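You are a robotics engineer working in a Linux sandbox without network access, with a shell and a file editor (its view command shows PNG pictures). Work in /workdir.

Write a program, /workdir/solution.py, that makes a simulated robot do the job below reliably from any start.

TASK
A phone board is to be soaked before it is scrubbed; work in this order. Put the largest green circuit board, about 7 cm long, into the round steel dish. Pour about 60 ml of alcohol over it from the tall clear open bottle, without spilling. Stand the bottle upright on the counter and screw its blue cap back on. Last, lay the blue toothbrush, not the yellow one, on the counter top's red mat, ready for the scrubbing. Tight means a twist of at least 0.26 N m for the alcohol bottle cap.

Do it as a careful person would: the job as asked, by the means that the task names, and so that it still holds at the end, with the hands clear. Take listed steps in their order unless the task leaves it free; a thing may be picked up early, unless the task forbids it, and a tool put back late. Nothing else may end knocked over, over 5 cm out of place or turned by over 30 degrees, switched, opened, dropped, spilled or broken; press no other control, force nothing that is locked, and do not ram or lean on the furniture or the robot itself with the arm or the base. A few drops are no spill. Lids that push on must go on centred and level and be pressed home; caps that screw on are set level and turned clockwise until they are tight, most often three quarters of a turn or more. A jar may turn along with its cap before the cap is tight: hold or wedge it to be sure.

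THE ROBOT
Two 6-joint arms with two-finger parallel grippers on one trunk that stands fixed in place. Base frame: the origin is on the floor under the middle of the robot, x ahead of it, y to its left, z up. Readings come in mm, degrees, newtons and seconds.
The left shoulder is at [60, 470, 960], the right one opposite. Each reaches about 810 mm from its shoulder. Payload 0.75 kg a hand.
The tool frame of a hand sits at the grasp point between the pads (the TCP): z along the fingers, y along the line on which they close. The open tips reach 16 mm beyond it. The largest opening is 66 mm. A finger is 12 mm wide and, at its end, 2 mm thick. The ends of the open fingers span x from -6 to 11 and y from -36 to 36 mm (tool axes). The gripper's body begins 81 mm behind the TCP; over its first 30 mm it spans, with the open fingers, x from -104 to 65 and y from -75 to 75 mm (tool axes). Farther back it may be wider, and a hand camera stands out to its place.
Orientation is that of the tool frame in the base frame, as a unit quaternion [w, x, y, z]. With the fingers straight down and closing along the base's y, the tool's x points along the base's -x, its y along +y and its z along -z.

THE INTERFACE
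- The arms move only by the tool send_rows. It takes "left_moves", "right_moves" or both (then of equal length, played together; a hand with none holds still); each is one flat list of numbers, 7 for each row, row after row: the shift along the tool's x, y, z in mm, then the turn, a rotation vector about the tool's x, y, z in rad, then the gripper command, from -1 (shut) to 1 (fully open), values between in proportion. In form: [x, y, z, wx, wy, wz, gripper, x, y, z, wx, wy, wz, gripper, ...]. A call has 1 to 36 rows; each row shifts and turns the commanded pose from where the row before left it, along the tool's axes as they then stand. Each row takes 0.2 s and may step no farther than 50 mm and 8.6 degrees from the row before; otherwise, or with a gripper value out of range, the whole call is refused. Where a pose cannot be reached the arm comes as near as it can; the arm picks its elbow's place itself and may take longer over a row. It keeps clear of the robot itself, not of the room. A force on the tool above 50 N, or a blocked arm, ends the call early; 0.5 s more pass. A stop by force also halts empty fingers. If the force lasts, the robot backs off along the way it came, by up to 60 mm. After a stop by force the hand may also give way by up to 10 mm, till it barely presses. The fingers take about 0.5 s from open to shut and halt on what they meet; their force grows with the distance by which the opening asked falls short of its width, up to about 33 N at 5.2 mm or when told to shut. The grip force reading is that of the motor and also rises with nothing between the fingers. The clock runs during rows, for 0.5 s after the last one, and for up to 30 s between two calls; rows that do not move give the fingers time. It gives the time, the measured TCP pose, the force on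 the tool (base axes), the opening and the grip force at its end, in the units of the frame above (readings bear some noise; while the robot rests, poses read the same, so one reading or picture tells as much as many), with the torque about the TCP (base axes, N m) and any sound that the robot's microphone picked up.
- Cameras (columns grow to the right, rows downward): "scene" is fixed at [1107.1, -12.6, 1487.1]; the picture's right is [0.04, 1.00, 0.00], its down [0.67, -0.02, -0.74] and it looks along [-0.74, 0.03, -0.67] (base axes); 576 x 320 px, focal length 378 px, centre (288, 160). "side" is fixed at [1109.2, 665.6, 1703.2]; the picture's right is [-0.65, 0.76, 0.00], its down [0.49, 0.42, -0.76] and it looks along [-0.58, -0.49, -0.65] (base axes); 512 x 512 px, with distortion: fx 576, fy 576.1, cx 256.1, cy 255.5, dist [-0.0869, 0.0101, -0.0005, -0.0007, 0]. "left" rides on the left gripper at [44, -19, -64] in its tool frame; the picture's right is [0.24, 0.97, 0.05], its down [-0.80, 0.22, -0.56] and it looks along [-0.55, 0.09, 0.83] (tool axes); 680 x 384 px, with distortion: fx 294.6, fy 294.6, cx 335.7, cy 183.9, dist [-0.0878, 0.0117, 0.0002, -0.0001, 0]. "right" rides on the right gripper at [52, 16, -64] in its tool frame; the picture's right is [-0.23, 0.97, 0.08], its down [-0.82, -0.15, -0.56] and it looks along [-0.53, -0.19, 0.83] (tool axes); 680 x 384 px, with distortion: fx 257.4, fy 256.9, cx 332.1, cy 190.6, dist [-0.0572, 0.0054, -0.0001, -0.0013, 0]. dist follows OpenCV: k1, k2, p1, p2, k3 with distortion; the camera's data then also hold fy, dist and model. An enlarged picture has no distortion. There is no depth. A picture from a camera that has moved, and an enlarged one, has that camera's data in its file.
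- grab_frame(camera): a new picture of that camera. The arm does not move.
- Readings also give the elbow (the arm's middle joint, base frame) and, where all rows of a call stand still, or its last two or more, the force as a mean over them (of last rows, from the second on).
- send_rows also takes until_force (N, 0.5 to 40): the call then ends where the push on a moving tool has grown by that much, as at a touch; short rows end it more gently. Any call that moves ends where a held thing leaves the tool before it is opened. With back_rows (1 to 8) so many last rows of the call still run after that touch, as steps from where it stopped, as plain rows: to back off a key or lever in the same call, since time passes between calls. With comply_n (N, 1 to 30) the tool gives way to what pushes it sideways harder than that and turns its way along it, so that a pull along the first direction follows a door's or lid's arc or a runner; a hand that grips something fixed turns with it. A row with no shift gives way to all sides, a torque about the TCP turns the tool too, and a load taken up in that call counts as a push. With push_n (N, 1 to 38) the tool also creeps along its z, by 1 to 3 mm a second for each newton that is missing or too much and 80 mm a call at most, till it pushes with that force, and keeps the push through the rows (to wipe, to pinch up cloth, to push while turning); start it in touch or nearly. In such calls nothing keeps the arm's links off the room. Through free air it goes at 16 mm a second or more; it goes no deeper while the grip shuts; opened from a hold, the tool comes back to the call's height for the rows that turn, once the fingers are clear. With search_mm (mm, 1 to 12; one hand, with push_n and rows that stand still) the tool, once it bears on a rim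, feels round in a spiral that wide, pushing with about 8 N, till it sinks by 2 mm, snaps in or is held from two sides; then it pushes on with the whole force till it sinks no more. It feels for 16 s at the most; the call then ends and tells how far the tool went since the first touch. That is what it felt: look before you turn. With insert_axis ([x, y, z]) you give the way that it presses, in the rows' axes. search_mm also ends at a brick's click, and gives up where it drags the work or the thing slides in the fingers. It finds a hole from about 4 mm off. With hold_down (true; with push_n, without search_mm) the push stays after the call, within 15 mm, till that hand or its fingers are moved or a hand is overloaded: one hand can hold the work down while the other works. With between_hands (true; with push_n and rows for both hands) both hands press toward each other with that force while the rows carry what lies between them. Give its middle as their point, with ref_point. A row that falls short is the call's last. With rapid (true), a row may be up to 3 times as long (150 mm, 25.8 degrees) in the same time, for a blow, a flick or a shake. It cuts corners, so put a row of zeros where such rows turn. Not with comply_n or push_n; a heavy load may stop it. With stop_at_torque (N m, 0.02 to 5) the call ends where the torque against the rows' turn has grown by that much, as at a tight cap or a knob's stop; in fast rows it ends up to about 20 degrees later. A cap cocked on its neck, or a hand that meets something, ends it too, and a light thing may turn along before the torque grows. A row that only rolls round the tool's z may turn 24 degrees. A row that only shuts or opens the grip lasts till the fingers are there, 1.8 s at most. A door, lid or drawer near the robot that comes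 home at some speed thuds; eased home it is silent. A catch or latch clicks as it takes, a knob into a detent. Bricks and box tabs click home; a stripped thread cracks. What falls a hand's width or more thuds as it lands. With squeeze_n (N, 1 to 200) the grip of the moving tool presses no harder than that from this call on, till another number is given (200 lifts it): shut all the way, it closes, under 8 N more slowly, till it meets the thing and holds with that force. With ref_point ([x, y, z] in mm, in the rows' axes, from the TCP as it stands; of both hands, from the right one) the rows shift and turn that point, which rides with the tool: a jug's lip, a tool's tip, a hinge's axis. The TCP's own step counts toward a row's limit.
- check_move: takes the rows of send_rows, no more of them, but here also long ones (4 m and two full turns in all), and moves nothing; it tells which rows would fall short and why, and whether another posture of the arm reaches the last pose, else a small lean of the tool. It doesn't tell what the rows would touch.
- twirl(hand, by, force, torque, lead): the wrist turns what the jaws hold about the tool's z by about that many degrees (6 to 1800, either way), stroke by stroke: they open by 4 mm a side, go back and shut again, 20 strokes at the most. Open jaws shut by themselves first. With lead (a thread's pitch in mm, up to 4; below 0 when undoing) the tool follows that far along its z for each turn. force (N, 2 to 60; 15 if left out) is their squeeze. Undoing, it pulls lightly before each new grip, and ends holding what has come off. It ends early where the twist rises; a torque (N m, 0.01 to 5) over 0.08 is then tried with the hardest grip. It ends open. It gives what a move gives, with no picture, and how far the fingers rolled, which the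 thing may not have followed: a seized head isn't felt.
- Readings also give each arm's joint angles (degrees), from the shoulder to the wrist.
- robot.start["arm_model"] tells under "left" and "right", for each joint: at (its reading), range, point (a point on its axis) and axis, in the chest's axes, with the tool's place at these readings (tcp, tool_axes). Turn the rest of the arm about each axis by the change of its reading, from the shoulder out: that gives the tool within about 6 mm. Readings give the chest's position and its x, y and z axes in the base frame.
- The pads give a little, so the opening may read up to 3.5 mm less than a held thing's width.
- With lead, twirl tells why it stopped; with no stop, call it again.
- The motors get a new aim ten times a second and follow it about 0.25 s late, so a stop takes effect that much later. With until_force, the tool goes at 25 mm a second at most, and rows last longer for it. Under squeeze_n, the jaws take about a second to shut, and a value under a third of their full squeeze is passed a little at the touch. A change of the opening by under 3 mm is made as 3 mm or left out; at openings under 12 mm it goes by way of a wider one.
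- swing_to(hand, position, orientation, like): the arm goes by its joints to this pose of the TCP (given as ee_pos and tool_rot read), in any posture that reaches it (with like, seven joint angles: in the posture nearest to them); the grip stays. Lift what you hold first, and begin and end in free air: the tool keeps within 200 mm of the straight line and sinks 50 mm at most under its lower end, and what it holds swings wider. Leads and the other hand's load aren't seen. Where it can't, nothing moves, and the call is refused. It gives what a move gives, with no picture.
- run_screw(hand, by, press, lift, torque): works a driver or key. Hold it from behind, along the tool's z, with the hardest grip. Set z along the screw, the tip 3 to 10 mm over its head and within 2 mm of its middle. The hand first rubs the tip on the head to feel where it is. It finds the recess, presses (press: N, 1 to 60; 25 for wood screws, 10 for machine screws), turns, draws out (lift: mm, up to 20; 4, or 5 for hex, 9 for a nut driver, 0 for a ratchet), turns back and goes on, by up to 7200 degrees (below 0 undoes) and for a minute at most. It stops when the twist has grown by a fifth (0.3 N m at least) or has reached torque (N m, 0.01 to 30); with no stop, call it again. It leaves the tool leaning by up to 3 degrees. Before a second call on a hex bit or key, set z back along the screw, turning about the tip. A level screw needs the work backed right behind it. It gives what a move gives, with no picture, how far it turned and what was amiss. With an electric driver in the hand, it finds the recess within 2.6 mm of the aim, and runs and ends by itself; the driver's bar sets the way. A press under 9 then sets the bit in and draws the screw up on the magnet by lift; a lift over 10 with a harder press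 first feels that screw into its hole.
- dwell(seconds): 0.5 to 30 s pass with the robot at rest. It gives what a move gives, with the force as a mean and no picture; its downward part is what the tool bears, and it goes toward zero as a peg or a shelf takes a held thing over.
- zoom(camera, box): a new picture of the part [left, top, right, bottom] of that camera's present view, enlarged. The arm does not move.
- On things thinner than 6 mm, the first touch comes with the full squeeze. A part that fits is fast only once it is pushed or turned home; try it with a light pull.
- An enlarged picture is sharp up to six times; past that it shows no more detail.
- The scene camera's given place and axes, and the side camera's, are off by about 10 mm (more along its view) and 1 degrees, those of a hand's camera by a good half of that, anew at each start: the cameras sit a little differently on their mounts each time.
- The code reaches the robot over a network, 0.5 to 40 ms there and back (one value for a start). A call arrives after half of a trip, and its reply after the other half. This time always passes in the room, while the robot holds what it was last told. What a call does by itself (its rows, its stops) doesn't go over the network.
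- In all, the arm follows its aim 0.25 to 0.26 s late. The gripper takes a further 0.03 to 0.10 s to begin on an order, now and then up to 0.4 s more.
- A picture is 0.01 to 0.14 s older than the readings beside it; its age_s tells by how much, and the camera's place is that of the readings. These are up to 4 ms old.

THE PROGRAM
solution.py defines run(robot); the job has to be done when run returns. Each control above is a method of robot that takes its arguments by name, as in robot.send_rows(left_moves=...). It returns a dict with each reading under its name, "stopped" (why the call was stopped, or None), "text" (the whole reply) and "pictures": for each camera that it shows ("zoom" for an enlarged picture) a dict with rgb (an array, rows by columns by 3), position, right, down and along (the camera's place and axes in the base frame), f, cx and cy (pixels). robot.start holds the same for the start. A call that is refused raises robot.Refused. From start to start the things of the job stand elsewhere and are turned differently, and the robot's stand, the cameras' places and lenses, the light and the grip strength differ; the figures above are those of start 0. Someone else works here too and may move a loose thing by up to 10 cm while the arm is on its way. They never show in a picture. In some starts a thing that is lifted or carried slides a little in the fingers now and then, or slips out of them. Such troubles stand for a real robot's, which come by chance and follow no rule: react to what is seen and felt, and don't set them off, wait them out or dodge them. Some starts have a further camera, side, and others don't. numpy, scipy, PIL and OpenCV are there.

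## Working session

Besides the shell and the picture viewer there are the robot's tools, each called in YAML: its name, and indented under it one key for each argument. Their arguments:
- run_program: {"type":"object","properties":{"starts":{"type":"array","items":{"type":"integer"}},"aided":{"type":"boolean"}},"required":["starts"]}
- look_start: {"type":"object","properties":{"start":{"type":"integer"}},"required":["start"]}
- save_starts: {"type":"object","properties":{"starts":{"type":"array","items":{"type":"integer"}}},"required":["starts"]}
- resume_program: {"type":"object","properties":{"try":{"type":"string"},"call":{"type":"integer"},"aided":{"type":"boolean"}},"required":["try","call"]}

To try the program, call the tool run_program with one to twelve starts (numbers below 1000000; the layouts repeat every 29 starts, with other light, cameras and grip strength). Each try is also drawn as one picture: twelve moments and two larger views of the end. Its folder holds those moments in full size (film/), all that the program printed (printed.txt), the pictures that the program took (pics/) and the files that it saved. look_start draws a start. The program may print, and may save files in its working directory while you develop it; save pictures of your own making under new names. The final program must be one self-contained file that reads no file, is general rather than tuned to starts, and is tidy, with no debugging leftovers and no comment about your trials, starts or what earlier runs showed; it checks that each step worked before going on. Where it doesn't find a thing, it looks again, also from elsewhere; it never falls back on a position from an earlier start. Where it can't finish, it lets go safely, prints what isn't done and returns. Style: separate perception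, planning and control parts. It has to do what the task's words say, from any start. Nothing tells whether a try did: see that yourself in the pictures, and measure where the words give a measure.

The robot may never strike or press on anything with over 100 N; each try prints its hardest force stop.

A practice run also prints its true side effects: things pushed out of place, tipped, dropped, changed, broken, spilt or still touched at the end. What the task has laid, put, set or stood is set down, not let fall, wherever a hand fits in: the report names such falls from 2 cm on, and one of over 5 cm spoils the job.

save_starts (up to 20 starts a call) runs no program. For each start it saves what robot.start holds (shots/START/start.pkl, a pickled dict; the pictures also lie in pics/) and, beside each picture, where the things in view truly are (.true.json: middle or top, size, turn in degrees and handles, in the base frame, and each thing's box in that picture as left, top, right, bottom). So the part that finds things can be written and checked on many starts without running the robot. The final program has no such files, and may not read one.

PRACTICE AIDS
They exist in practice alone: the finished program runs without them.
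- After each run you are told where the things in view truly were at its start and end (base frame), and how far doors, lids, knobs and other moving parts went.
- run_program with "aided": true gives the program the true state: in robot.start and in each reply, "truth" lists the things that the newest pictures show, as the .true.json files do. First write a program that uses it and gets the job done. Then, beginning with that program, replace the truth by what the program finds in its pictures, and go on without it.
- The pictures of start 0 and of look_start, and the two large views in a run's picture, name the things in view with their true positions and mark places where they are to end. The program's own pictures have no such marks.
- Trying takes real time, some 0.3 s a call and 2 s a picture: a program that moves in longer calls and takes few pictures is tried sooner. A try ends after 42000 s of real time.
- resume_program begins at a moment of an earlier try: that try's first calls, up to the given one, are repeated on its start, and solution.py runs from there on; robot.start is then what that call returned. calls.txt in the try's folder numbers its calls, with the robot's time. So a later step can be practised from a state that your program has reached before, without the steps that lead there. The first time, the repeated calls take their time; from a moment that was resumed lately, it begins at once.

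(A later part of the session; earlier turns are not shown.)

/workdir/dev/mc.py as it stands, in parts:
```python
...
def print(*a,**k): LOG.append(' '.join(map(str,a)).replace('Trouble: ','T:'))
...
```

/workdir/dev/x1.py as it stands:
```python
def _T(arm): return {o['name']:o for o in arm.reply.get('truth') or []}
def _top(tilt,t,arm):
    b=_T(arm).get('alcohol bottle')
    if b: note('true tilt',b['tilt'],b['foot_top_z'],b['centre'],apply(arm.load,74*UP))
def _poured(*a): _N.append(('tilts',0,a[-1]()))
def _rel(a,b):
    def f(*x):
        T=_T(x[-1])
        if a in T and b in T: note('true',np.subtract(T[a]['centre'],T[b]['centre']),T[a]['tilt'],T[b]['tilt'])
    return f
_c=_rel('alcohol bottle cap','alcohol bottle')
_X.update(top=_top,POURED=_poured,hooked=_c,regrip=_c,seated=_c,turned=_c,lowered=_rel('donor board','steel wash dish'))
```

```bash
cd /workdir && sed -n 1690,2286p solution.py | head -c 29500
```

```text
        return self.tool @ self.held[1]

    @property
    def grasp(self):
        """The tool's pose in the frame of the held thing."""
        return inverse(self.held[1])

    def blockers(self, q, gap):
        """The parts of this hand, as point sets that may hide things from a camera."""
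        return [apply(self.model.tool(q), wire(part, 6))
                for part in finger_parts(gap) + body_parts(gap, self.model.mount[:3, 3])]

    def _view(self, picture, hiders):
        postures = self.nominal.postures(picture_pose(picture) @ inverse(self.nominal.mount))
        q = min(postures, key=lambda p: np.abs(p - self.q).sum(), default=self.q)
        view = View(picture, self.model.camera(q), self.hand, q, self.gap)
        view.blockers = hiders
        return view

    def look(self, at_load=False):
        """A picture with the hands and the load masked out, or one of what is at the fingers."""
        hiders = self.blockers(self.q, self.gap)[:4]
        if at_load:
            hiders = hiders[int(self.model.mount[1, 3] < 0)::2]
        else:
            hiders += self.other.blockers(self.other.q, self.other.gap)
            hiders += [apply(self.load, SKINS[self.held[0]])] if self.held else []
        reply = self.call(self.robot.grab_frame, camera=self.hand)
        return self._view(reply["pictures"][self.hand], hiders)

    def zoom(self, points):
        """An enlarged picture that holds these points."""
        whole = View(self.robot.start["pictures"][self.hand], self.model.camera(self.q))
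        pixels = whole.project(points)
        low = np.clip(pixels.min(0), 0, whole.size - 20)
        high = np.clip(pixels.max(0), low + 20, whole.size)
        reply = self.call(self.robot.zoom, camera=self.hand, box=[int(v) for v in (*low, *high)])
        return self._view(reply["pictures"]["zoom"], self.blockers(self.q, self.gap)[:4])


class Worker:
    """The skills of both arms together: looking, reaching, taking hold and putting down."""

    def __init__(self, robot):
        self.robot = robot
        self.arms = self.left, self.right = [Arm(robot, hand) for hand in HANDS]
        self.left.other, self.right.other = self.right, self.left
        self.scene = Scene()
        self.plan = Planner(self.scene)
        self.surveys = 0
        self.origins = {}       # where each thing was last taken from
        self.mislaid = set()    # things that have to be looked for
        self.trusted = set()    # things that a search found in place after all

    # ---- looking ---------------------------------------------------------------------

    def survey(self):
        """Look at the counter from all round, calibrate the arms and find the things."""
        views, rise = [], 15 * self.surveys * UP
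        self.surveys += 1
        for arm in self.arms:
            arm.swing(rest_posture(arm))
        for arm in self.arms:
            for place in SURVEY:
                q = arm.nominal.solve(shifted(mirrored(arm.hand, *place), rise), arm.q)
                if q is not None:
                    arm.follow([q], 44, 7.8)
                    views.append(arm.look())
            arm.follow([rest_posture(arm)], 44, 7.8)
        models, points, miss = calibrate(self.robot.start, views)
        if miss > 0.8:
            raise Trouble("the arms' pictures don't agree")
        for view in views:
            arm = self.arms[HANDS.index(view.hand)]
            arm.model = models[arm.hand]
            view.frame, view.blockers = arm.model.camera(view.q), arm.blockers(view.q, view.gap)[:4]
        self.scene = read_scene(views, points)
        self.plan = Planner(self.scene)
        for name in sorted(LEAST_MATCH.keys() - self.scene.things.keys()):
            self.seek(name)

    def seek(self, name):
        """Look for a thing from several sides: near where it was, then all over the counter."""
        free = [arm for arm in self.arms if not arm.held]
        if not free:
            raise Trouble(f"no hand is free to look for the {name}")
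        self.go_to_rest(*[arm for arm in self.arms if not arm.holds("bottle")])
        before = self.scene.things.get(name)
        found = None
        if before is not None:
            with suppress(Trouble):
                found = self.seek_near(name, before, free)
        if found is None:
            views = []
            for arm in free:
                self.go_to_rest(*free)
                for q in self.plan.round_trip(arm):
                    self.go(arm, q)
                    views.append(arm.look())
            found = locate(name, views, self.scene.counter)
        if found is None:
            raise Trouble(f"the {name} is nowhere to be seen")
        self.scene.things[name] = found
        self.mislaid.discard(name)
        self.trusted.discard(name)
        if before is not None and max(apart(found, before)) < 6:
            self.trusted.add(name)
        self.go_to_rest(*free)

    def seek_near(self, name, before, arms):
        near, views, found = before[:3, 3], [], None
        arm = min(arms, key=lambda arm: norm(arm.model.shoulder - near))
        while found is None and len(views) < 3:
            avoid = [heading(near - view.eye) for view in views]
            self.go(arm, self.plan.vantage(arm, near, 62, 340, avoid))
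            views.append(arm.look())
            if len(views) > 1:
                found = locate(name, views, self.scene.counter, near, 150)
        return confirm(name, views, before) if found is None else found

    def recheck(self, arm, name, view=None):
        """Look again at a thing and correct its place; returns the small correction as a frame."""
        before = self.scene.things[name]
        found = confirm(name, [view or arm.look()], before)
        if found is None and name in self.trusted:
            found = before
        if found is None or max(apart(found, before)) > 11:
            self.mislaid.add(name)
            raise Trouble(f"the {name} isn't where it was")
        self.scene.things[name] = found
        return found @ inverse(before)

    def watch(self, arm, name, dip, distance):
        """A picture from some way off that shows a thing in its known place."""
        self.go(arm, self.plan.vantage(arm, self.scene.things[name][:3, 3], dip, distance))
        arm.open_to(WIDEST_GAP)
        view = arm.look()
        self.recheck(arm, name, view)
        return view

    @staticmethod
    def check_load(arm, view=None):
        """See how the held thing sits in the fingers, by their own camera or in another view."""
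        found = in_fingers(arm.held[0], [view or arm.look(at_load=True)], arm.load, arm.tool)
        if found is not None:
            arm.held = arm.held[0], inverse(arm.tool) @ found

    # ---- moving and handling ---------------------------------------------------------

    def go(self, arm, q):
        if np.abs(q - arm.goal).max() > 0.05:
            arm.travel(self.plan.route(arm, q), *((24, 6) if arm.held else (38, 7.5)))

    def go_to_rest(self, *arms):
        for arm in arms:
            self.go(arm, self.plan.waiting(arm))
            if not arm.held:
                arm.open_to(WIDEST_GAP)

    def come_to(self, arm, name, choice):
        """Go to where a chosen approach to a thing begins; returns the pose in which it ends."""
        if choice.q is None:
            raise Trouble(f"the {arm.hand} hand can't get at the {name}")
        self.go(arm, choice.q)
        return self.recheck(arm, name) @ choice.tool

    def holder(self, name):
        return next((arm for arm in self.arms if arm.holds(name)), None)

    def take_hold(self, arm, name):
        self.trusted.discard(name)
        arm.take_hold(name, self.scene.things[name])
        self.origins[name] = self.scene.things.pop(name)

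    def pick_up(self, arm, name):
        """Take the board, the cap or the brush from above."""
        arm.open_to(HANDLING[name].look_gap)
        tool = self.come_to(arm, name, self.plan.pick(arm, name))
        arm.open_to(HANDLING[name].take_gap)
        arm.line(shifted(tool, 22 * UP))
        if name != "board":
            tool = self.recheck(arm, name) @ tool
        if name == "cap":
            arm.creep(tool, 0.9)
        else:
            arm.creep(shifted(tool, 5 * UP), 1.1)
            arm.touch_down(tool)
        self.take_hold(arm, name)
        arm.line(shifted(arm.tool, 25 * UP), mm=8)

    def grip_bottle(self, arm, choice):
        arm.open_to(WIDEST_GAP)
        tool = self.come_to(arm, "bottle", choice)
        arm.line(shifted(tool, -44 * unit(tool[:3, 2] * [1, 1, 0])))
        arm.creep(self.recheck(arm, "bottle") @ tool, 2.5)
        self.take_hold(arm, "bottle")

    def carry_bottle(self, arm, frame):
        """Carry the upright bottle to a frame, making up for what it slides in the fingers."""
        path = self.plan.carry(arm, arm.goal, arm.grasp, frame)
        if path is None:
            raise Trouble("there is no free way for the bottle")
        arm.follow(path, 12, 4)
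        self.check_load(arm)
        arm.line(frame @ arm.grasp)

    def put_down(self, arm, frame):
        """Set the held thing down at a frame on the counter."""
        hover = shifted(frame, HANDLING[arm.held[0]].hover * UP)
        if arm.holds("bottle"):
            self.carry_bottle(arm, hover)
        else:
            self.go(arm, posture_for(arm, hover @ arm.grasp))
        arm.creep(shifted(frame, 7 * UP) @ arm.grasp, 3)
        arm.touch_down(frame @ arm.grasp)
        self.let_go(arm, self.scene.counter)

    def let_go(self, arm, z):
        """Open the fingers on a thing that rests at height z, and draw the hand back."""
        name = arm.held[0]
        self.scene.things[name] = levelled(arm.load, z)
        arm.open_to(HANDLING[name].free_gap)
        self.draw_back(arm)

    def draw_back(self, arm):
        """Bring a hand into free air: back from round the bottle, or else upward."""
        aside = norm((self.scene.things.get("bottle", pose()) - arm.tool)[:2, 3])
        if lean_of(arm.tool) < 125 and aside < 66:
            arm.open_to(WIDEST_GAP)
            arm.line(backed_off(arm.tool, 72 - aside), mm=10)
        elif arm.tool[2, 3] < self.scene.counter + 190:
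            arm.follow(lifting(arm, 45), 10, 4)
        arm.regain_aim()

    # ---- after a Trouble -------------------------------------------------------------

    def free_hands(self):
        """Take stock of what the hands still hold and bring them into free air."""
        for arm in (self.right, self.left):
            arm.read(arm.call(self.robot.dwell, seconds=1))
            if arm.lost_load:
                self.mislaid.add(arm.held[0])
                self.let_go(arm, self.scene.counter)
            elif not arm.holds("bottle"):
                if not arm.held and arm.grip == -1:
                    arm.open_to(min(arm.gap + 12, WIDEST_GAP))
                self.draw_back(arm)
            elif lean_of(arm.load) > 25:
                arm.line(levelled(arm.load, self.scene.counter + 60) @ arm.grasp)

    def recover(self):
        if self.scene.ground:
            self.free_hands()
            for name in sorted(self.mislaid - {"board"}):
                self.seek(name)

    def give_up(self):
        """Put what the hands hold back where it was, and draw them clear."""
        if not self.scene.ground:
            return
        with suppress(Trouble):
            self.free_hands()
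        for arm in (self.right, self.left):
            with suppress(Trouble):
                if arm.held and arm.held[0] in self.scene.things:
                    self.let_go(arm, self.scene.counter)
                elif arm.held:
                    self.put_down(arm, self.origins[arm.held[0]])
                self.go_to_rest(arm)


# ======================================================================================
# The job
# ======================================================================================

# In ml. The first part of the dose shows how the bottle pours, so that the rest comes out right;
# it leaves a level that is still plain to see.
DOSE, FIRST_PART, LEAST_DOSE, PLAIN_LEVEL = 60.0, (15.0, 38.0), 54.0, 94.0
# The twist to be read in N m, which has the wrist's friction in it, and the least turn of a
# cap that has run down its thread.
CAP_TWIST, LEAST_CAP_TURN = 0.52, 190.0
CAP_SEAT = 9.0
ATTEMPTS = 8


class Job(Worker):
    """The steps of the job. Each checks its result and can be begun anew after a Trouble."""

    def __init__(self, robot):
        super().__init__(robot)
        self.full = self.volume = None
        self.lag, self.swept, self.poor_sights = LIP_LAG, [], []
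        self.cap_turn, self.cap_jams = 0.0, 0

    def attempt(self, step):
        """Try a step, several times if need be; tells whether it got done."""
        self.trusted.clear()
        for count in range(ATTEMPTS):
            try:
                if count:
                    self.recover()
                step()
                return True
            except (Trouble, ValueError, LookupError, cv2.error) as trouble:
                print(f"Trouble: {trouble}.")
        return False

    # ---- board -----------------------------------------------------------------------

    def put_board_in_dish(self):
        arm = self.holder("board")
        if arm is None:
            if "board" in self.origins and self.board_is_in(self.left):
                return
            if "board" in self.mislaid:
                self.seek("board")
            arm = min(self.arms, key=lambda arm: self.plan.pick(arm, "board"))
            self.go_to_rest(arm.other)
            self.pick_up(arm, "board")
        tool = self.come_to(arm, "dish", self.plan.place(arm, "board", arm.grasp))
        arm.creep(shifted(tool, DISH_HEIGHT * UP), 2)
        arm.line(self.recheck(arm, "dish") @ tool, mm=5, free=False)
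        if arm.tool[2, 3] > tool[2, 3] + 8:
            raise Trouble("the board doesn't go into the dish")
        self.mislaid.add("board")
        self.let_go(arm, self.scene.counter)
        if not self.board_is_in(arm):
            raise Trouble("the board isn't in the dish")

    def board_is_in(self, arm):
        self.go_to_rest(arm.other)
        view = self.watch(arm, "dish", 72, 250)
        inside = board_in_dish(view, self.scene.things["dish"])
        if inside:
            del self.scene.things["board"]
        return inside

    # ---- alcohol ---------------------------------------------------------------------

    def pour_alcohol(self):
        if self.full and self.full - self.volume >= LEAST_DOSE:
            return
        arm = self.holder("bottle") or self.take_bottle(to_pour=True)
        frames = self.bring_to_dish(arm)
        if self.full is None:
            self.volume = self.full = self.measure(arm, *LEVEL_RANGE)
            if self.full is None:
                raise Trouble("the level in the bottle can't be seen")
        first_part = np.clip(self.full - PLAIN_LEVEL, *FIRST_PART)
        for _ in range(4):
            dose = DOSE if self.volume < self.full else first_part
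            tilts = self.tip(arm, frames, self.full - dose)
            before, self.volume = self.volume, volume_after(self.volume, tilts, self.lag)
            seen = self.measure(arm, self.volume - 35, before + 3)
            if seen is not None:
                # Too little can be made up for and too much can't, so a rise counts by half.
                shown = lag_shown(before, tilts, seen)
                self.volume, self.lag = seen, min(shown, (shown + self.lag) / 2)
            if self.full - self.volume >= LEAST_DOSE:
                print(f"Poured {self.full - self.volume:.0f} ml.")
                return
        raise Trouble(f"only {self.full - self.volume:.0f} ml are poured")

    def take_bottle(self, to_pour):
        self.go_to_rest(*self.arms)
        spots, choices = self.plan.capping_spots(self.left), {self.right: NO_WAY}
        for arm in (self.right, self.left):
            if not arm.held and min(choices.values()).cost > 25:
                choices[arm] = self.plan.take_bottle(arm, spots, to_pour)
        arm = min(choices, key=choices.get)
        if choices[arm] == NO_WAY:
            if to_pour:
                self.move_bottle()
            raise Trouble("neither hand could work with the bottle where it stood")
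        self.grip_bottle(arm, choices[arm])
        return arm

    def move_bottle(self):
        self.plan.shunned.append(self.scene.things["bottle"][:3, 3])
        self.take_bottle(to_pour=False)
        self.stand_bottle()

    def bring_to_dish(self, arm):
        """Hold the bottle upright beside the dish; returns its frames by tilt for the pour."""
        self.go_to_rest(arm.other)
        self.check_load(arm)
        _, frames = self.plan.pour(arm, arm.goal, arm.grasp)
        if frames is None:
            self.stand_bottle()
            raise Trouble("the bottle has to be taken anew to reach the dish")
        self.carry_bottle(arm, frames(0))
        self.swept = arm.path([frames(tilt) @ arm.grasp for tilt in range(0, 97, 8)])[::2]
        self.post_lookout(arm)
        return frames

    def post_lookout(self, arm):
        """Bring the other hand to where it sees both the bottle in this one and the dish."""
        self.go(arm.other, self.plan.vantage(
            arm.other, apply(arm.load, 70 * UP), 52, 250, self.poor_sights, self.swept,
            apply(self.scene.things["dish"], DISH_HEIGHT * UP)))

    def measure(self, arm, least, most):
        """The millilitres in the bottle that this arm holds upright, seen by the other; or None."""
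        for count in range(3):
            if count:
                self.post_lookout(arm)
            view = arm.other.zoom(apply(arm.load, 1.15 * SKINS["bottle"]))
            volume = volume_seen(view, arm.load)
            if volume is not None and least < volume < most:
                return volume
            self.poor_sights.append(heading(arm.load[:3, 3] - view.eye))
        return None

    def tip(self, arm, frames, rest):
        """Pour down to a rest and right the bottle again; returns the rows' tilts."""
        way_in, way_out = dose_tilts(self.volume, rest, self.lag)
        tilt = 0

        def turn_to(goal):
            tilts = np.linspace(tilt, goal, int(abs(goal - tilt) / 6) + 2)[1:]
            arm.line(*[frames(t) @ arm.grasp for t in tilts])
            self.check_load(arm)
            return goal

        def settle():
            if max(apart(arm.load, frames(tilt))) > 3:
                arm.line(frames(tilt) @ arm.grasp, mm=5, degrees=2)

        def rows(tilts):
            arm.play([arm.path([frames(t) @ arm.grasp])[-1] for t in tilts])
            return tilts[-1]

        try:
            for goal in (30, way_in[0] - 2):
                tilt = turn_to(goal)
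                view = arm.other.look()
                self.recheck(arm.other, "dish", view)
                self.check_load(arm, view)
                settle()
            tilt = rows(way_in)
            error = lean_of(arm.load) - tilt
            tilt = rows(way_out)
        finally:
            tilt = turn_to(0)
            settle()
        return np.add([*way_in, *way_in[-1:] * PAUSE_ROWS, *way_out], error)

    def stand_bottle(self):
        arm = self.holder("bottle")
        if arm:
            self.go_to_rest(arm.other)
            self.check_load(arm)
            frame = self.plan.stand(arm, arm.goal, arm.grasp, self.plan.capping_spots(self.left))
            self.put_down(arm, self.origins["bottle"] if frame is None else frame)
            self.recheck(arm, "bottle")

    # ---- cap -------------------------------------------------------------------------

    def screw_cap_on(self):
        holder, capper = self.left, self.right
        if self.scene.on_counter("cap") or not (holder.held and self.scene.on_counter("bottle")):
            self.get_ready_to_cap(holder, capper)
        if capper.held and not any(self.seat_cap(capper) for _ in range(3)):
            self.leave_bottle(holder)
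            self.put_down(capper, self.origins["cap"])
            raise Trouble("the cap doesn't go onto the neck")
        if not any(self.turn_cap(capper) for _ in range(2)):
            holder.squeeze_hard()
            raise Trouble("the cap doesn't get tight")
        self.leave_bottle(holder)

    def leave_bottle(self, holder):
        self.go_to_rest(holder.other)
        if holder.held:
            self.let_go(holder, self.scene.counter)
        self.go_to_rest(holder)

    def get_ready_to_cap(self, holder, capper):
        """Take the cap in one hand and the standing bottle in the other, moving it if need be."""
        if not self.scene.on_counter("bottle"):
            self.stand_bottle()
        self.leave_bottle(holder)
        if self.plan.capping_cost(holder) == np.inf:
            if capper.held:
                self.put_down(capper, self.origins["cap"])
            self.move_bottle()
        if self.scene.on_counter("cap"):
            self.go_to_rest(holder)
            self.pick_up(capper, "cap")
        if not self.plan.reaches_neck(capper):
            self.move_bottle()
        self.go_to_rest(capper)
        self.grip_bottle(holder, self.plan.steady(holder))
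        self.scene.things["bottle"] = levelled(holder.load, self.scene.counter)

    def seat_cap(self, arm):
        """Set the cap on the neck and let go of it; tells whether it went on.

        It fits too closely to be set on straight. So its lowered edge is drawn against the
        neck, which centres it, and then it is tipped level.
        """
        bottle = self.scene.things["bottle"]

        def over(height, tilt=0, slide=0):
            return capping(arm.model.shoulder, bottle, arm.held[1][:3, 3], height, tilt, slide)

        self.go(arm, posture_for(arm, over(HANDLING["cap"].hover)))
        arm.squeeze_hard()
        self.check_load(arm)
        arm.creep(over(13), 4)
        bottle = centre_on_neck(arm.look(), bottle)
        arm.line(over(9), over(6, 18, 3))
        arm.creep(over(-2.5, 18, 3), 2.5)
        arm.line(over(-3, 18, -3), mm=1.5, free=False)
        arm.line(over(-3.5, 8, -3), over(-5, 0, -2), mm=1.5, degrees=2, free=False)
        arm.line(over(-7), mm=2, free=False)
        if arm.tool[2, 3] < over(-3)[2, 3]:
            arm.touch_down(over(-CAP_SEAT), 4)
            if arm.tool[2, 3] + cap_rise(arm.look(at_load=True), arm.load) < over(-5)[2, 3]:
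                self.scene.things["cap"], self.cap_turn = levelled(arm.load, arm.load[2, 3]), 0.0
                arm.open_to(HANDLING["cap"].free_gap)
                return True
        self.draw_back(arm)
        return False

    def turn_cap(self, arm):
        """Grip the seated cap anew and turn it by one stroke; tells whether it ended tight."""
        lip_at_cap = shifted(self.scene.things["cap"], -BOTTLE_HEIGHT * UP)
        tool = capping(arm.model.shoulder, lip_at_cap, CAP_IN_TOOL, 0)
        if max(apart(arm.tool, tool)) > 3:
            arm.open_to(HANDLING["cap"].take_gap)
            self.go(arm, posture_for(arm, shifted(tool, 30 * UP)))
            self.check_cap(arm)
            arm.creep(tool)
        arm.shut_on("cap")
        arm.squeeze_hard()
        wound = arm.q[5]
        tight = any(arm.screw_home(CAP_TWIST) for _ in range(3))
        self.cap_turn += arm.q[5] - wound
        if tight and self.cap_turn < LEAST_CAP_TURN and self.cap_jams < 2:
            arm.roll(wound - arm.q[5] - 10, 24)
            tight, self.cap_turn, self.cap_jams = False, 0.0, self.cap_jams + 1
        arm.open_to(HANDLING["cap"].take_gap)
        self.draw_back(arm)
        self.check_cap(arm)
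        return tight

    def check_cap(self, arm):
        cap = self.scene.things["cap"]
        if not cap_on_neck(arm.look(at_load=True), cap):
            self.scene.things["cap"] = levelled(cap, self.scene.counter)
            self.mislaid.add("cap")
            raise Trouble("the cap isn't on the bottle")

    # ---- brush -----------------------------------------------------------------------

    def lay_brush_on_mat(self):
        arm = self.right
        if not arm.held:
            if "brush" in self.origins and self.brush_is_on_mat(arm):
                return
            self.pick_up(arm, "brush")
        choice = self.plan.place(arm, "brush", arm.grasp)
        if choice.q is None:
            self.put_down(arm, self.origins["brush"])
            raise Trouble("the mat is out of reach")
        self.go(arm, choice.q)
        if mat_share(arm.look(), levelled(choice.tool @ arm.held[1], self.scene.counter)) < 0.6:
            self.mislaid.add("mat")
            raise Trouble("the mat was moved")
        arm.creep(shifted(choice.tool, 8 * UP), 3)
        arm.touch_down(choice.tool)
        self.let_go(arm, self.scene.counter + MAT_THICKNESS)
        if not self.brush_is_on_mat(arm):
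            self.mislaid.add("mat")
            raise Trouble("the brush isn't on the mat")

    def brush_is_on_mat(self, arm):
        view = self.watch(arm, "brush", 62, 300)
        self.go_to_rest(arm)
        return mat_share(view, self.scene.things["brush"]) > 0.85


def run(robot):
    job = Job(robot)
    steps = [(job.survey, "find the things"),
             (job.put_board_in_dish, "put the board into the dish"),
             (job.pour_alcohol, "pour the alcohol over it"),
             (job.stand_bottle, "stand the bottle on the counter"),
             (job.screw_cap_on, "screw its cap on"),
             (job.lay_brush_on_mat, "lay the blue toothbrush on the mat")]
    for index, (step, _) in enumerate(steps):
        if not job.attempt(step):
            job.give_up()
            print("Not done: " + "; ".join(aim for _, aim in steps[index:]) + ".")
            return
    print("Done.")
```

```bash
cd /workdir && cmp solution.py tmp/final_v1.py && echo same; ls runs/044_start302/pics | grep -i zoom; ls runs/044_start302/pics | sed -n 48,70p; sed -n 1434,1690p solution.py
```

```text
same
154_zoom.json
154_zoom.png
168_zoom.json
168_zoom.png
182_zoom.json
182_zoom.png
054_right.png
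056_right.json
056_right.png
059_right.json
059_right.png
061_right.json
061_right.png
063_right.json
063_right.png
069_left.json
069_left.png
092_left.json
092_left.png
099_left.json
099_left.png
101_left.json
101_left.png
105_left.json
105_left.png
120_left.json
120_left.png
125_left.json
125_left.png
class Arm:
    """Moves one arm along joint paths, making up for the sag and the play in its joints.

    A joint comes to rest short of its aim by a lead that depends on its load and on the way
    it last moved. The lead's three terms are learnt from the moves in free air; what they
    leave over at the present posture is kept as a trim.
    """

    LEAD = np.array([[0, 0.15, 0], [-0.19, 0.3, 0.13], [-0.1, 0.13, 0.08],
                     [-0.35, 0.14, 0.15], [-0.3, 0.18, 0.2], [0, 0.2, 0]])
    LEAD_DOUBT = np.array([[0.03, 0.1, 0.03]] * 3 + [[0.3, 0.1, 0.2]] * 3)

    def __init__(self, robot, hand):
        self.robot, self.hand = robot, hand
        self.nominal = ArmModel(robot.start, hand)
        self.model = self.nominal
        self.grip, self.held, self.least_gap = 1.0, None, 0.0
        self.other = None
        self.lead = self.LEAD.copy()
        self.doubt = np.array([np.diag(row ** 2) for row in self.LEAD_DOUBT])
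        self.read(robot.start)
        self.forget_aim()

    def call(self, control, **arguments):
        try:
            return control(**arguments)
        except self.robot.Refused as refusal:
            self.forget_aim()
            raise Trouble(f"the robot refused: {refusal}") from refusal

    def read(self, reply):
        """Take in a reply; the rounded joint angles are sharpened by the position reading."""
        q = np.array(reply[self.hand + "_joint angles"])[ArmModel.MOVING]
        place = self.nominal.tool(q)[:3, 3]
        lever = np.transpose([(self.nominal.tool(q + step)[:3, 3] - place) / 0.1
                              for step in 0.1 * np.eye(6)])
        miss = reply[self.hand + "_ee_pos"] - place
        self.q = q + lever.T @ np.linalg.solve(lever @ lever.T + 10 * np.eye(3), miss)
        self.gap = reply[self.hand + "_finger_gap"]
        self.reply = reply

    @property
    def tool(self):
        return self.model.tool(self.q)

    def forget_aim(self):
        """After a stop the robot holds each arm where it is, so its aim can only be guessed."""
        self.goal, self.way, self.trim = self.q.copy(), np.zeros(6), np.zeros(6)
        self.aim, self.aim_known = self._aim_for(self.q), False

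    def _terms(self, q, way):
        load = 1.7 if self.held and self.held[0] == "bottle" else 0.0
        torques = self.nominal.torques(q, load)
        return np.c_[torques, way, way * np.abs(torques)]

    def _aim_for(self, q):
        return q + (self.lead * self._terms(q, self.way)).sum(1) + self.trim

    def _learn(self, moved):
        for joint in np.flatnonzero(moved):
            terms = self._terms(self.q, self.way)[joint]
            surprise = (self.aim - self.q)[joint] - self.lead[joint] @ terms
            if abs(surprise) < 0.7:
                spread = self.doubt[joint] @ terms
                gain = spread / (terms @ spread + 0.02)
                self.lead[joint] += gain * surprise
                self.doubt[joint] -= np.outer(gain, spread)

    def swing(self, q):
        """Go to a posture by the joints; this also makes the robot's command known exactly."""
        self.goal, self.way, self.trim = q, np.zeros(6), np.zeros(6)
        self.aim, self.aim_known = self._aim_for(q), True
        tool = self.nominal.tool(self.aim)
        quaternion = Rotation.from_matrix(tool[:3, :3]).as_quat()[[3, 0, 1, 2]]
        self.read(self.call(self.robot.swing_to, hand=self.hand, position=tool[:3, 3].tolist(),
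                            orientation=quaternion.tolist(), like=np.insert(q, 2, 0).tolist()))

    def regain_aim(self):
        if not self.aim_known:
            with suppress(Trouble):
                self.swing(self.q)

    def send(self, aims, **options):
        """Command these joint aims, one a row."""
        for first in range(0, len(aims), 36):
            rows = []
            for aim in aims[first:first + 36]:
                step = inverse(self.nominal.tool(self.aim)) @ self.nominal.tool(aim)
                rows += [*step[:3, 3], *np.radians(to_rotvec(step[:3, :3])), self.grip]
                self.aim = np.array(aim)
            moves = {self.hand + "_moves": [float(value) for value in rows]}
            self.read(self.call(self.robot.send_rows, **moves, **options))
            if self.reply["stopped"]:
                self.forget_aim()
                self.other.forget_aim()
                raise Trouble(f"the {self.hand} arm stopped: {self.reply['stopped']}")
            if np.abs(self.q - self.aim).max() > 9:
                self.forget_aim()
                raise Trouble(f"the {self.hand} arm didn't follow its path")
            if "out of reach" in self.reply["text"]:
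                self.forget_aim()
            if self.lost_load:
                raise Trouble(f"the {self.held[0]} slipped from the {self.hand} hand")

    def play(self, goals):
        """Pass one goal posture a row."""
        aims = []
        for goal in goals:
            change = goal - self.goal
            self.way = np.clip(self.way + np.clip(change / 0.08, -1, 1), -1, 1)
            self.trim = self.trim * np.exp(-np.abs(change[:5]).max() / 20)
            self.goal = goal
            aims += fine_steps(self.nominal, (aims or [self.aim])[-1], self._aim_for(goal), 49, 8.4)
        self.send(aims + aims[-1:])

    def follow(self, path, mm=36, degrees=7, free=True):
        """Go through the postures of a path, at about mm and degrees a row at the most."""
        steps = [self.goal]
        for q in path:
            steps += fine_steps(self.nominal, steps[-1], q, mm, degrees)
        tools = [self.nominal.tool(q) for q in steps]
        rows = np.maximum([np.divide(apart(*pair), (mm, degrees)).max()
                           for pair in zip(tools, tools[1:])],
                          np.abs(np.diff(steps, axis=0)).max(1) / 12)
        clock = np.r_[0, np.cumsum(rows + 1e-6)]
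        pace = np.r_[0.5, np.ones(int(clock[-1])), 0.5]
        ticks = np.cumsum(pace) * clock[-1] / pace.sum()
        goals = np.transpose([np.interp(ticks, clock, joint) for joint in np.transpose(steps)])
        self.play([*goals, goals[-1]])
        if free and self.aim_known:
            self._learn((np.abs(self.way) == 1) & (np.abs(goals[-1] - goals[-2]) > 0.1))

    def travel(self, path, mm, degrees):
        """Follow a path through free air. Rows can't lead through a straight wrist; a swing can."""
        ahead = [self.goal]
        for q in path:
            last = ahead[-1]
            if last[4] * q[4] < 0:
                shares = np.clip((abs(last[4]) + np.array([-14, 14])) / abs(q - last)[4], 0, 1)
                near, far = last + np.outer(shares, q - last)
                self.follow([*ahead, near], mm, degrees)
                self.swing(far)
                ahead = []
            ahead.append(q)
        self.follow(ahead, mm, degrees)

    def path(self, tools):
        """Postures that lead in straight lines through these tool poses."""
        path = trace(self.model, self.goal, tools)
        if path is None:
            raise Trouble(f"the {self.hand} arm doesn't reach")
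        return path

    def line(self, *tools, mm=14, degrees=4, free=True):
        """Move the tool in straight lines through these poses."""
        self.follow(self.path(tools), mm, degrees, free)

    def touch_down(self, tool, beyond=8):
        """Lower the tool to a pose and on, until it or its load rests on something."""
        height = np.inf
        for depth in range(0, beyond + 1, 2):
            self.line(shifted(tool, -depth * UP), mm=5, free=False)
            before, height = height, self.tool[2, 3] - tool[2, 3]
            if height + depth > 2.2 and before - height < 0.6:
                break
        self.relax()

    def creep(self, tool, mm=1.5):
        """Come to a nearby pose in free air, to within mm sideways.

        Each joint comes from one side, in ever shorter stages, and its aim is trimmed by
        what it missed in the stage before. After a miss it steps back and comes again.
        """
        if np.any(np.greater(apart(self.tool, tool), (90, 25))):
            raise Trouble(f"the {self.hand} hand is far from where it should be")
        goal = self.path([tool])[-1]
        way, span = np.sign(goal - self.q), np.abs(goal - self.goal)
        backs = [np.maximum(0.6 * span, 0.5), np.maximum(0.2 * span, 0.2), 0]
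        for _ in range(6):
            for back in backs:
                stage = goal - way * back
                self.play([stage + left * (self.goal - stage) for left in (0.6, 0.3, 0.1, 0)])
                self.trim += 0.6 * np.clip(stage - self.q, -1, 1) * (self.way == way)
            if norm((self.tool - tool)[:3, 3] * [1, 1, 0.5]) < mm:
                break
            backs = [np.array([0.4, 0.8, 0.6, 0.6, 0.6, 0.6]), 0]

    def relax(self):
        """Stay where the arm stands, pressing on nothing."""
        self.goal, self.way = self.q.copy(), np.zeros(6)
        self.play([self.goal])

    def roll(self, degrees, rows, **options):
        """Turn the tool about its z, leaving the rest of the arm to the robot's own feel.

        Returns the twist on the tool in N m.
        """
        row = [0.0] * 5 + [float(np.radians(degrees) / rows), self.grip]
        moves = {self.hand + "_moves": row * rows + [0.0] * 6 + [self.grip]}
        self.read(self.call(self.robot.send_rows, **moves, **options))
        self.forget_aim()
        if self.reply["stopped"]:
            self.other.read(self.reply)
            self.other.forget_aim()
        return -self.tool[:3, 2] @ self.reply[self.hand + "_wrist_torque"]

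    def screw_home(self, twist):
        """Turn clockwise, pressing lightly, then on in small steps from where it resists.

        Tells whether the twist was reached, or nearly so while the pads slip, within the stroke.
        """
        room = WRIST_STROKE - self.q[5]
        if room < 5:
            return False
        self.roll(room, int(room / 10) + 1, push_n=5, stop_at_torque=0.2)
        resists, twists = self.reply["stopped"], []
        while resists and len(twists) < 24 and self.q[5] < WRIST_STROKE + 12:
            twists.append(self.roll(1, 1))
            if twists[-1] > twist or (len(twists) > 10 and min(twists[-10:]) > 0.7 * twist):
                return True
        return False

    def open_to(self, gap):
        grip, self.held = 2 * gap / WIDEST_GAP - 1, None
        if grip != self.grip or abs(gap - self.gap) > 3:
            self.grip = grip
            self.send([self.aim] * 3)

    def shut_on(self, name):
        """Shut the fingers and check by their gap that the thing is between them."""
        self.grip = -1.0
        self.send([self.aim] * 5, squeeze_n=HANDLING[name].squeeze)
        least, most = HANDLING[name].good_gaps
        if not least < self.gap < most:
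            raise Trouble(f"the {self.hand} hand missed the {name}")

    def squeeze_hard(self):
        self.send([self.aim] * 2, squeeze_n=200)

    def take_hold(self, name, frame):
        """Take a thing at a frame; the fingers move it to their middle as they shut."""
        self.shut_on(name)
        inside = inverse(self.tool) @ frame
        inside[1, 3] -= apply(inside, CONNECTOR * (name == "board"))[1]
        self.held, self.least_gap = (name, inside), 0.5 * self.gap - 2

    def holds(self, name):
        return bool(self.held) and self.held[0] == name

    @property
    def lost_load(self):
        return bool(self.held) and self.gap < self.least_gap

    @property
    def load(self):
        """The frame of the held thing."""
        return self.tool @ self.held[1]
```

```bash
cd /workdir && sed -n 835,945p solution.py; sed -n 1008,1080p solution.py; sed -n 1245,1263p solution.py
```

```text
    around, z = np.meshgrid(np.radians(heading(-eye) + angles), heights)
    radius = BOTTLE_RADIUS - BOTTLE_WALL / 2
    points = np.stack([radius * np.cos(around), radius * np.sin(around), z], -1)
    rays = eye - points
    across = -2 * (points * rays)[..., :2].sum(-1) / (rays[..., :2] ** 2).sum(-1)
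    over_label = z + across * rays[..., 2] > TOP_STRIPE[1] + 3
    pixels = view.project(apply(bottle, points)).astype(np.float32)
    logs = np.log(cv2.remap(view.rgb, pixels, None, cv2.INTER_CUBIC) + np.float32(10))
    return logs, over_label & np.isfinite(view.sample("dark", pixels))


def line_scores(evidence, angles, step):
    """For each row of a rolled-out wall, the mean evidence along its best slanted circle."""
    rows, columns = np.indices(evidence.shape, np.float32)
    scores = []
    for slant in np.arange(-3, 3.1, 0.25) / step:
        lines = cv2.remap(evidence.astype(np.float32), columns,
                          rows + np.float32(slant * np.sin(np.radians(angles))), cv2.INTER_LINEAR)
        scores.append(np.nansum(lines, 1) / (np.isfinite(lines).sum(1) + 0.2 * len(angles)))
    return np.max(scores, 0)


def volume_seen(view, bottle, step=0.2):
    """The millilitres in the upright bottle; None if they don't show clearly.

    The label hides the level from the side. From above, the liquid shows against the far
    wall as a step to a lighter, greener shade, which is measured from the label's top stripe.
    """
    bottle, support = fit_outline("bottle", [view], bottle, [3, 3, 3, 2, 2, 0], (7, 4, 2, 1.5))
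    angles, heights = np.arange(-50, 50, 0.5), np.arange(16, 92, step)
    logs, in_sight = far_wall(view, bottle, angles, heights)

    def drop(picture, mm, columns):
        return -ndimage.gaussian_filter(picture, (mm / step, columns), (1, 0)) / step

    light = ndimage.gaussian_filter(logs.mean(2), 1)
    stripe = line_scores(ramp(drop(light, 0.5, 1), 0, 1), angles, step)
    stripe = heights[np.argmax(stripe * (np.abs(heights - TOP_STRIPE[0]) < 3))]
    depths = heights + TOP_STRIPE[0] - stripe - BOTTLE_FLOOR
    volumes = depths * np.pi * (BOTTLE_RADIUS - BOTTLE_WALL) ** 2 / 1000
    unlettered = cv2.morphologyEx(light, cv2.MORPH_CLOSE,
                                  cv2.getStructuringElement(cv2.MORPH_ELLIPSE, (15, 15)))
    lighter = np.clip(drop(unlettered, 0.4, 2) / 0.12, -1, 1)
    greener = np.clip(drop(logs @ [-1, 1.4, -0.4], 1, 4) / 0.025, -1, 1)
    evidence = greener + lighter * (volumes > OVER_STRIPE)[:, None]
    scores = line_scores(np.where(in_sight, evidence, np.nan), angles, step)
    scores *= scores == ndimage.maximum_filter1d(scores, 25)
    scores *= np.searchsorted(LEVEL_RANGE, volumes) == 1
    volume, margin = volumes[scores.argmax()], scores.max() - np.sort(scores)[-2]
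    return volume if support > 0.5 and margin > 0.25 else None


# ======================================================================================
# Planning
# ======================================================================================

WIDEST_GAP = 66.0
FINGERTIP = np.array([3.0, 0.0, 16.0])
PLATFORM_FRONT, PLATFORM_TOP = 202.0, 872.0
CLUTTER_HEIGHT = 112.0
SAFE_TILT = 66.0
ROW_SECONDS, PAUSE_ROWS = 0.2, 4
# The flow over the lip in ml/s for each squared millilitre of excess, and the usual lag in ml.
WEIR_FLOW, LIP_LAG = 0.009, 11.0

# The board's own edge is too thin to pinch, so the fingertips take the connector at its end.
CONNECTOR = np.array([-31.5, 6.7, 1.0])
# Side grasps of the bottle, as (cost, the fingers' dip, their height).
BOTTLE_GRASPS = [(0, 22, 64), (12, 10, 75), (18, 25, 78), (30, 10, 88)]
# The cap's underside in the tool frame, and the wrist's roll at either end of a stroke.
CAP_IN_TOOL, WRIST_STROKE = np.array([0.0, 0.0, 19.0]), 160.0


@dataclass(frozen=True)
class Handling:
    """How a thing is handled: the fingers' gaps, their squeeze in N and the way down."""

    look_gap: float
    take_gap: float
    good_gaps: tuple
    free_gap: float
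    squeeze: float
    hover: float


HANDLING = {"board": Handling(66, 18, (6, 9.5), 14, 14, 58),
            "bottle": Handling(66, 66, (47, 60), 66, 25, 14),
            "cap": Handling(48, 48, (25, 32), 42, 18, 26),
            "brush": Handling(44, 28, (6, 18), 22, 18, 36)}
# Upright cylinders (x, radius, height) that enclose each thing.
HULLS = {"board": [(-14, 29, 4), (14, 29, 4)], "dish": [(0, 50, 43)], "cap": [(0, 15.5, 16)],
         "bottle": [(0, 29.5, 106), (0, 25, 114), (0, 20, 122), (0, 15.5, 151)],
         "brush": [(x, 9, 14) for x in range(-84, 85, 14)], "mat": []}
# Points on the skin of the things that are carried.
SKINS = {"board": wire(box((-31, 31), (-21, 21), (0, 4)), 22),
         "brush": wire(box((-92, 92), (-5, 5), (2, 12)), 22),
         "cap": np.vstack([circle(CAP_RADIUS, z, 10) for z in (0, CAP_HEIGHT)]),
         "bottle": np.vstack([circle(np.interp(z, *BOTTLE_PROFILE), z, 12)
                              for z in (0, 25, 50, 75, 96, 103, 110, 117, 124, 148)])}
# Hand poses (x, y, z, azimuth, dip, roll) of the left arm, mirrored for the right, which
# cover the counter and turn every joint enough for the calibration.
SURVEY = [(410, 400, 1160, 30, 50, -160), (590, 370, 1040, 0, 40, 140),
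          (380, 80, 1160, 20, 40, 180), (360, 280, 1040, 20, 40, 160),
          (340, 280, 1160, -40, 50, 60), (470, 400, 1040, -20, 40, 0),
          (300, 60, 1160, 0, 70, 60), (520, 290, 1040, -50, 80, -100),
          (310, -20, 1080, -10, 40, 0), (420, 390, 1160, -80, 50, 180),
          (440, 380, 1160, -50, 40, 180), (360, 380, 1160, -20, 50, -140)]
REST = (340, 400, 1090, -55, 90, 0)
# How a camera may depart from the wanted view: degrees less steep, and times as far away.
VANTAGE_CHOICES = [(0, 1), (-6, 1), (12, 1), (0, 1.3), (12, 1.3), (18, 1.3), (12, 1.6), (18, 1.7)]

    return shifted(tool, 12 * UP - distance * unit(tool[:3, 2] * [1, 1, 0]))


def dipping(dish, yaw, slope):
    """The board's frame with its far end on the dish's floor and the hand leaning off the rim."""
    return (pose(rot("z", yaw), dish[:3, 3]) @ pose(rot("y", slope), [35, -6, DISH_FLOOR + 1])
            @ pose(None, [-34, 0, 0]))


def capping(shoulder, bottle, cap, height, tilt=0.0, slide=0.0):
    """The tool pose that holds the cap at a height over the lip, with the wrist wound back.

    cap is its underside's place in the tool. The cap is tilted down toward the shoulder, about
    the lip's near edge, and shifted that way by the slide.
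    """
    level = pointing(180, 90, -WRIST_STROKE)
    return (pose(rot("z", heading(shoulder - bottle[:3, 3])), apply(bottle, BOTTLE_HEIGHT * UP))
            @ pose(rot("y", tilt), [NECK_RADIUS + slide, 0, height])
            @ pose(level, -level @ cap - [NECK_RADIUS, 0, 0]))


def pouring(dish, azimuth, tilt):
    """The bottle's frame when tipped toward an azimuth, with its lip low over the dish."""
    back = np.interp(tilt, [0, 30, SAFE_TILT], [82, 42, 14])
    frame = pose(rot("y", tilt), [-back, 0, 0]) @ pose(None, [-NECK_RADIUS, 0, -BOTTLE_HEIGHT])
    heights = np.arange(BOTTLE_HEIGHT)
    x, _, z = apply(frame, np.c_[np.interp(heights, *BOTTLE_PROFILE), 0 * heights, heights]).T
    floor = np.interp(-x - DISH_RADIUS, [4, 9, 11], [DISH_HEIGHT + 7, DISH_HEIGHT, 14])
    return pose(rot("z", azimuth), dish[:3, 3] + np.max(floor - z) * UP) @ frame


def volume_kept(tilt):
    """The millilitres that stay in the bottle when it is held at a tilt for long."""
    z = np.arange(1.5, BOTTLE_HEIGHT)
    radii = np.interp(z, *BOTTLE_PROFILE) - BOTTLE_WALL
    edge = np.clip((radii[-1] - (BOTTLE_HEIGHT - z) / np.tan(np.radians(tilt))) / radii, -1, 1)
    return np.sum(radii ** 2 * (np.arccos(edge) - edge * np.sqrt(1 - edge ** 2))) / 1000


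def tilt_keeping(volume):
    return brentq(lambda tilt: volume_kept(tilt) - np.clip(volume, 5, 250), 60, 110)


def volume_after(volume, tilts, lag):
    """What is left after one row at each tilt; lag is the excess that clings to the lip."""
    for tilt in tilts:
        volume -= ROW_SECONDS * WEIR_FLOW * max(volume - volume_kept(tilt) - lag, 0) ** 2
    return volume


def lag_shown(volume, tilts, rest):
    """The lag that explains the rest which was seen after a pour."""
    return min(np.arange(-20, 45, 0.5),
               key=lambda lag: abs(volume_after(volume, tilts, lag) - rest))


def dose_tilts(volume, rest, lag):
    """Tilts, one a row, that pour a volume down to a rest: the slow way in and the way out."""
    brim = tilt_keeping(volume)

    def profile(top):
        return ([*np.arange(brim - 3, brim), *np.linspace(brim, top, int((top - brim) / 0.36) + 2)],
                [*[top] * 14, *(top - np.cumsum([1, 2, 3, 3, 3, 3]))])

    def excess(top):
        way_in, way_out = profile(top)
        return volume_after(volume, [*way_in, *[top] * PAUSE_ROWS, *way_out], lag) - rest

    return profile(min(brim + np.arange(0.5, 13, 0.05), key=lambda top: abs(excess(top))))


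@lru_cache
def hand_points(model, gap):
    def place(self, arm, name, grasp):
        """Where to put down the board or the brush, which is held with a given grasp."""
        room = self.checker(arm, HANDLING[name].free_gap, (name, inverse(grasp)),
                            ["dish"] if name == "board" else [])
        if name == "board":
            options = [(3 * (slope - 16), dipping(self.scene.things["dish"], yaw, slope) @ grasp)
                       for yaw in range(0, 360, 10) for slope in (16, 22, 28)]
            options = [(cost + 0.02 * apart(tool, arm.tool)[1], tool) for cost, tool in options]
        else:
            mat = self.scene.things["mat"]
            front = -np.sign(mat[0, 1])
            spots = [(6, 0), (6, 10), (6, -10), (18, 0), (18, 6), (18, -6), (28, 0)]
            options = [(abs(roll) + abs(skew) + abs(shift - 6), mat
                        @ pose(rot("z", yaw + skew) @ rot("x", roll), [0, front * shift, 7])
                        @ shifted(grasp, -5 * UP))
                       for yaw in (0, 180) for roll in range(-49, 50, 7) for shift, skew in spots]
        return self.approach(arm, room, options, lambda t: shifted(t, HANDLING[name].hover * UP))

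    def pick(self, arm, name):
```

```bash
cd /workdir && export OMP_NUM_THREADS=1 && python - <<'E'
import cv2, numpy as np
ims=[cv2.imread(f'runs/044_start302/pics/{n}_zoom.png') for n in (154,168,182)]
print([i.shape for i in ims])
h=min(i.shape[0] for i in ims)
ims=[cv2.resize(i,(int(i.shape[1]*700/i.shape[0]),700)) for i in ims]
cv2.imwrite('tmp/z302.png',np.hstack(ims))
E
cat dev/sum2.py; cat dev/build.sh; ls src dev | head -120
```

```text
[(385, 680, 3), (385, 680, 3), (385, 680, 3)]
import glob,sys,re
for d in sorted(glob.glob(f'runs/{sys.argv[1]}_start*')):
    L=[l.split() for l in open(d+'/notes.txt')]; L=[l for l in L if len(l)>2]; out=[]
    P=[l for l in L if l[2]=='POURED']
    if P: out.append(P[0][3][:-3]+''.join(f'>{l[4][:-3]}/{l[5].split(".")[0]}' for l in P))
    out.append('walls '+','.join(l[7] for l in L if l[2]=='wall'))
    out.append('hooks %d'%sum(l[2]=='hooked' for l in L))
    for i,l in enumerate(L):
        if l[2]=='turned': out.append(f'{l[3]} {l[4][:-3]} '+','.join(x[-2] for x in L[i-4:i] if x[2:4]==['roll','1']))
    print(d[14:],' | '.join(out))
cd /workdir; cat src/*.py dev/hook.py dev/x1.py "$@" > solution.py; python -c "import ast;ast.parse(open('/workdir/solution.py').read())"
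dev:
ba0.py
ba1.py
build.sh
common.py
design.py
e1.py
e10.py
e11.py
e12.py
e2.py
e3.py
e4.py
e5.py
e6.py
e7.py
e8.py
e9.py
ed.py
final.py
fing.py
fing2.py
fit0.py
fr.py
fr2.py
hook.py
k1.py
k2.py
k3.py
k4.py
k5.py
k6.py
l1.py
l2.py
l3.py
lib0.py
lv.py
mc.py
mem.py
mkscene.py
mont.py
odd.py
p1.py
p10.py
p11.py
p12.py
p2.py
p3.py
p4.py
p5.py
p6.py
p7.py
p8.py
p9.py
plat.py
res.py
st.py
sum.sh
sum2.py
sv.py
t1.py
t2.py
t3.py
t4.py
t5.py
tc.py
tr.py
vol.py
x1.py
x2.py

src:
10_base.py
20_view.py
30_detect.py
40_level.py
50_plan.py
60_control.py
70_job.py
```

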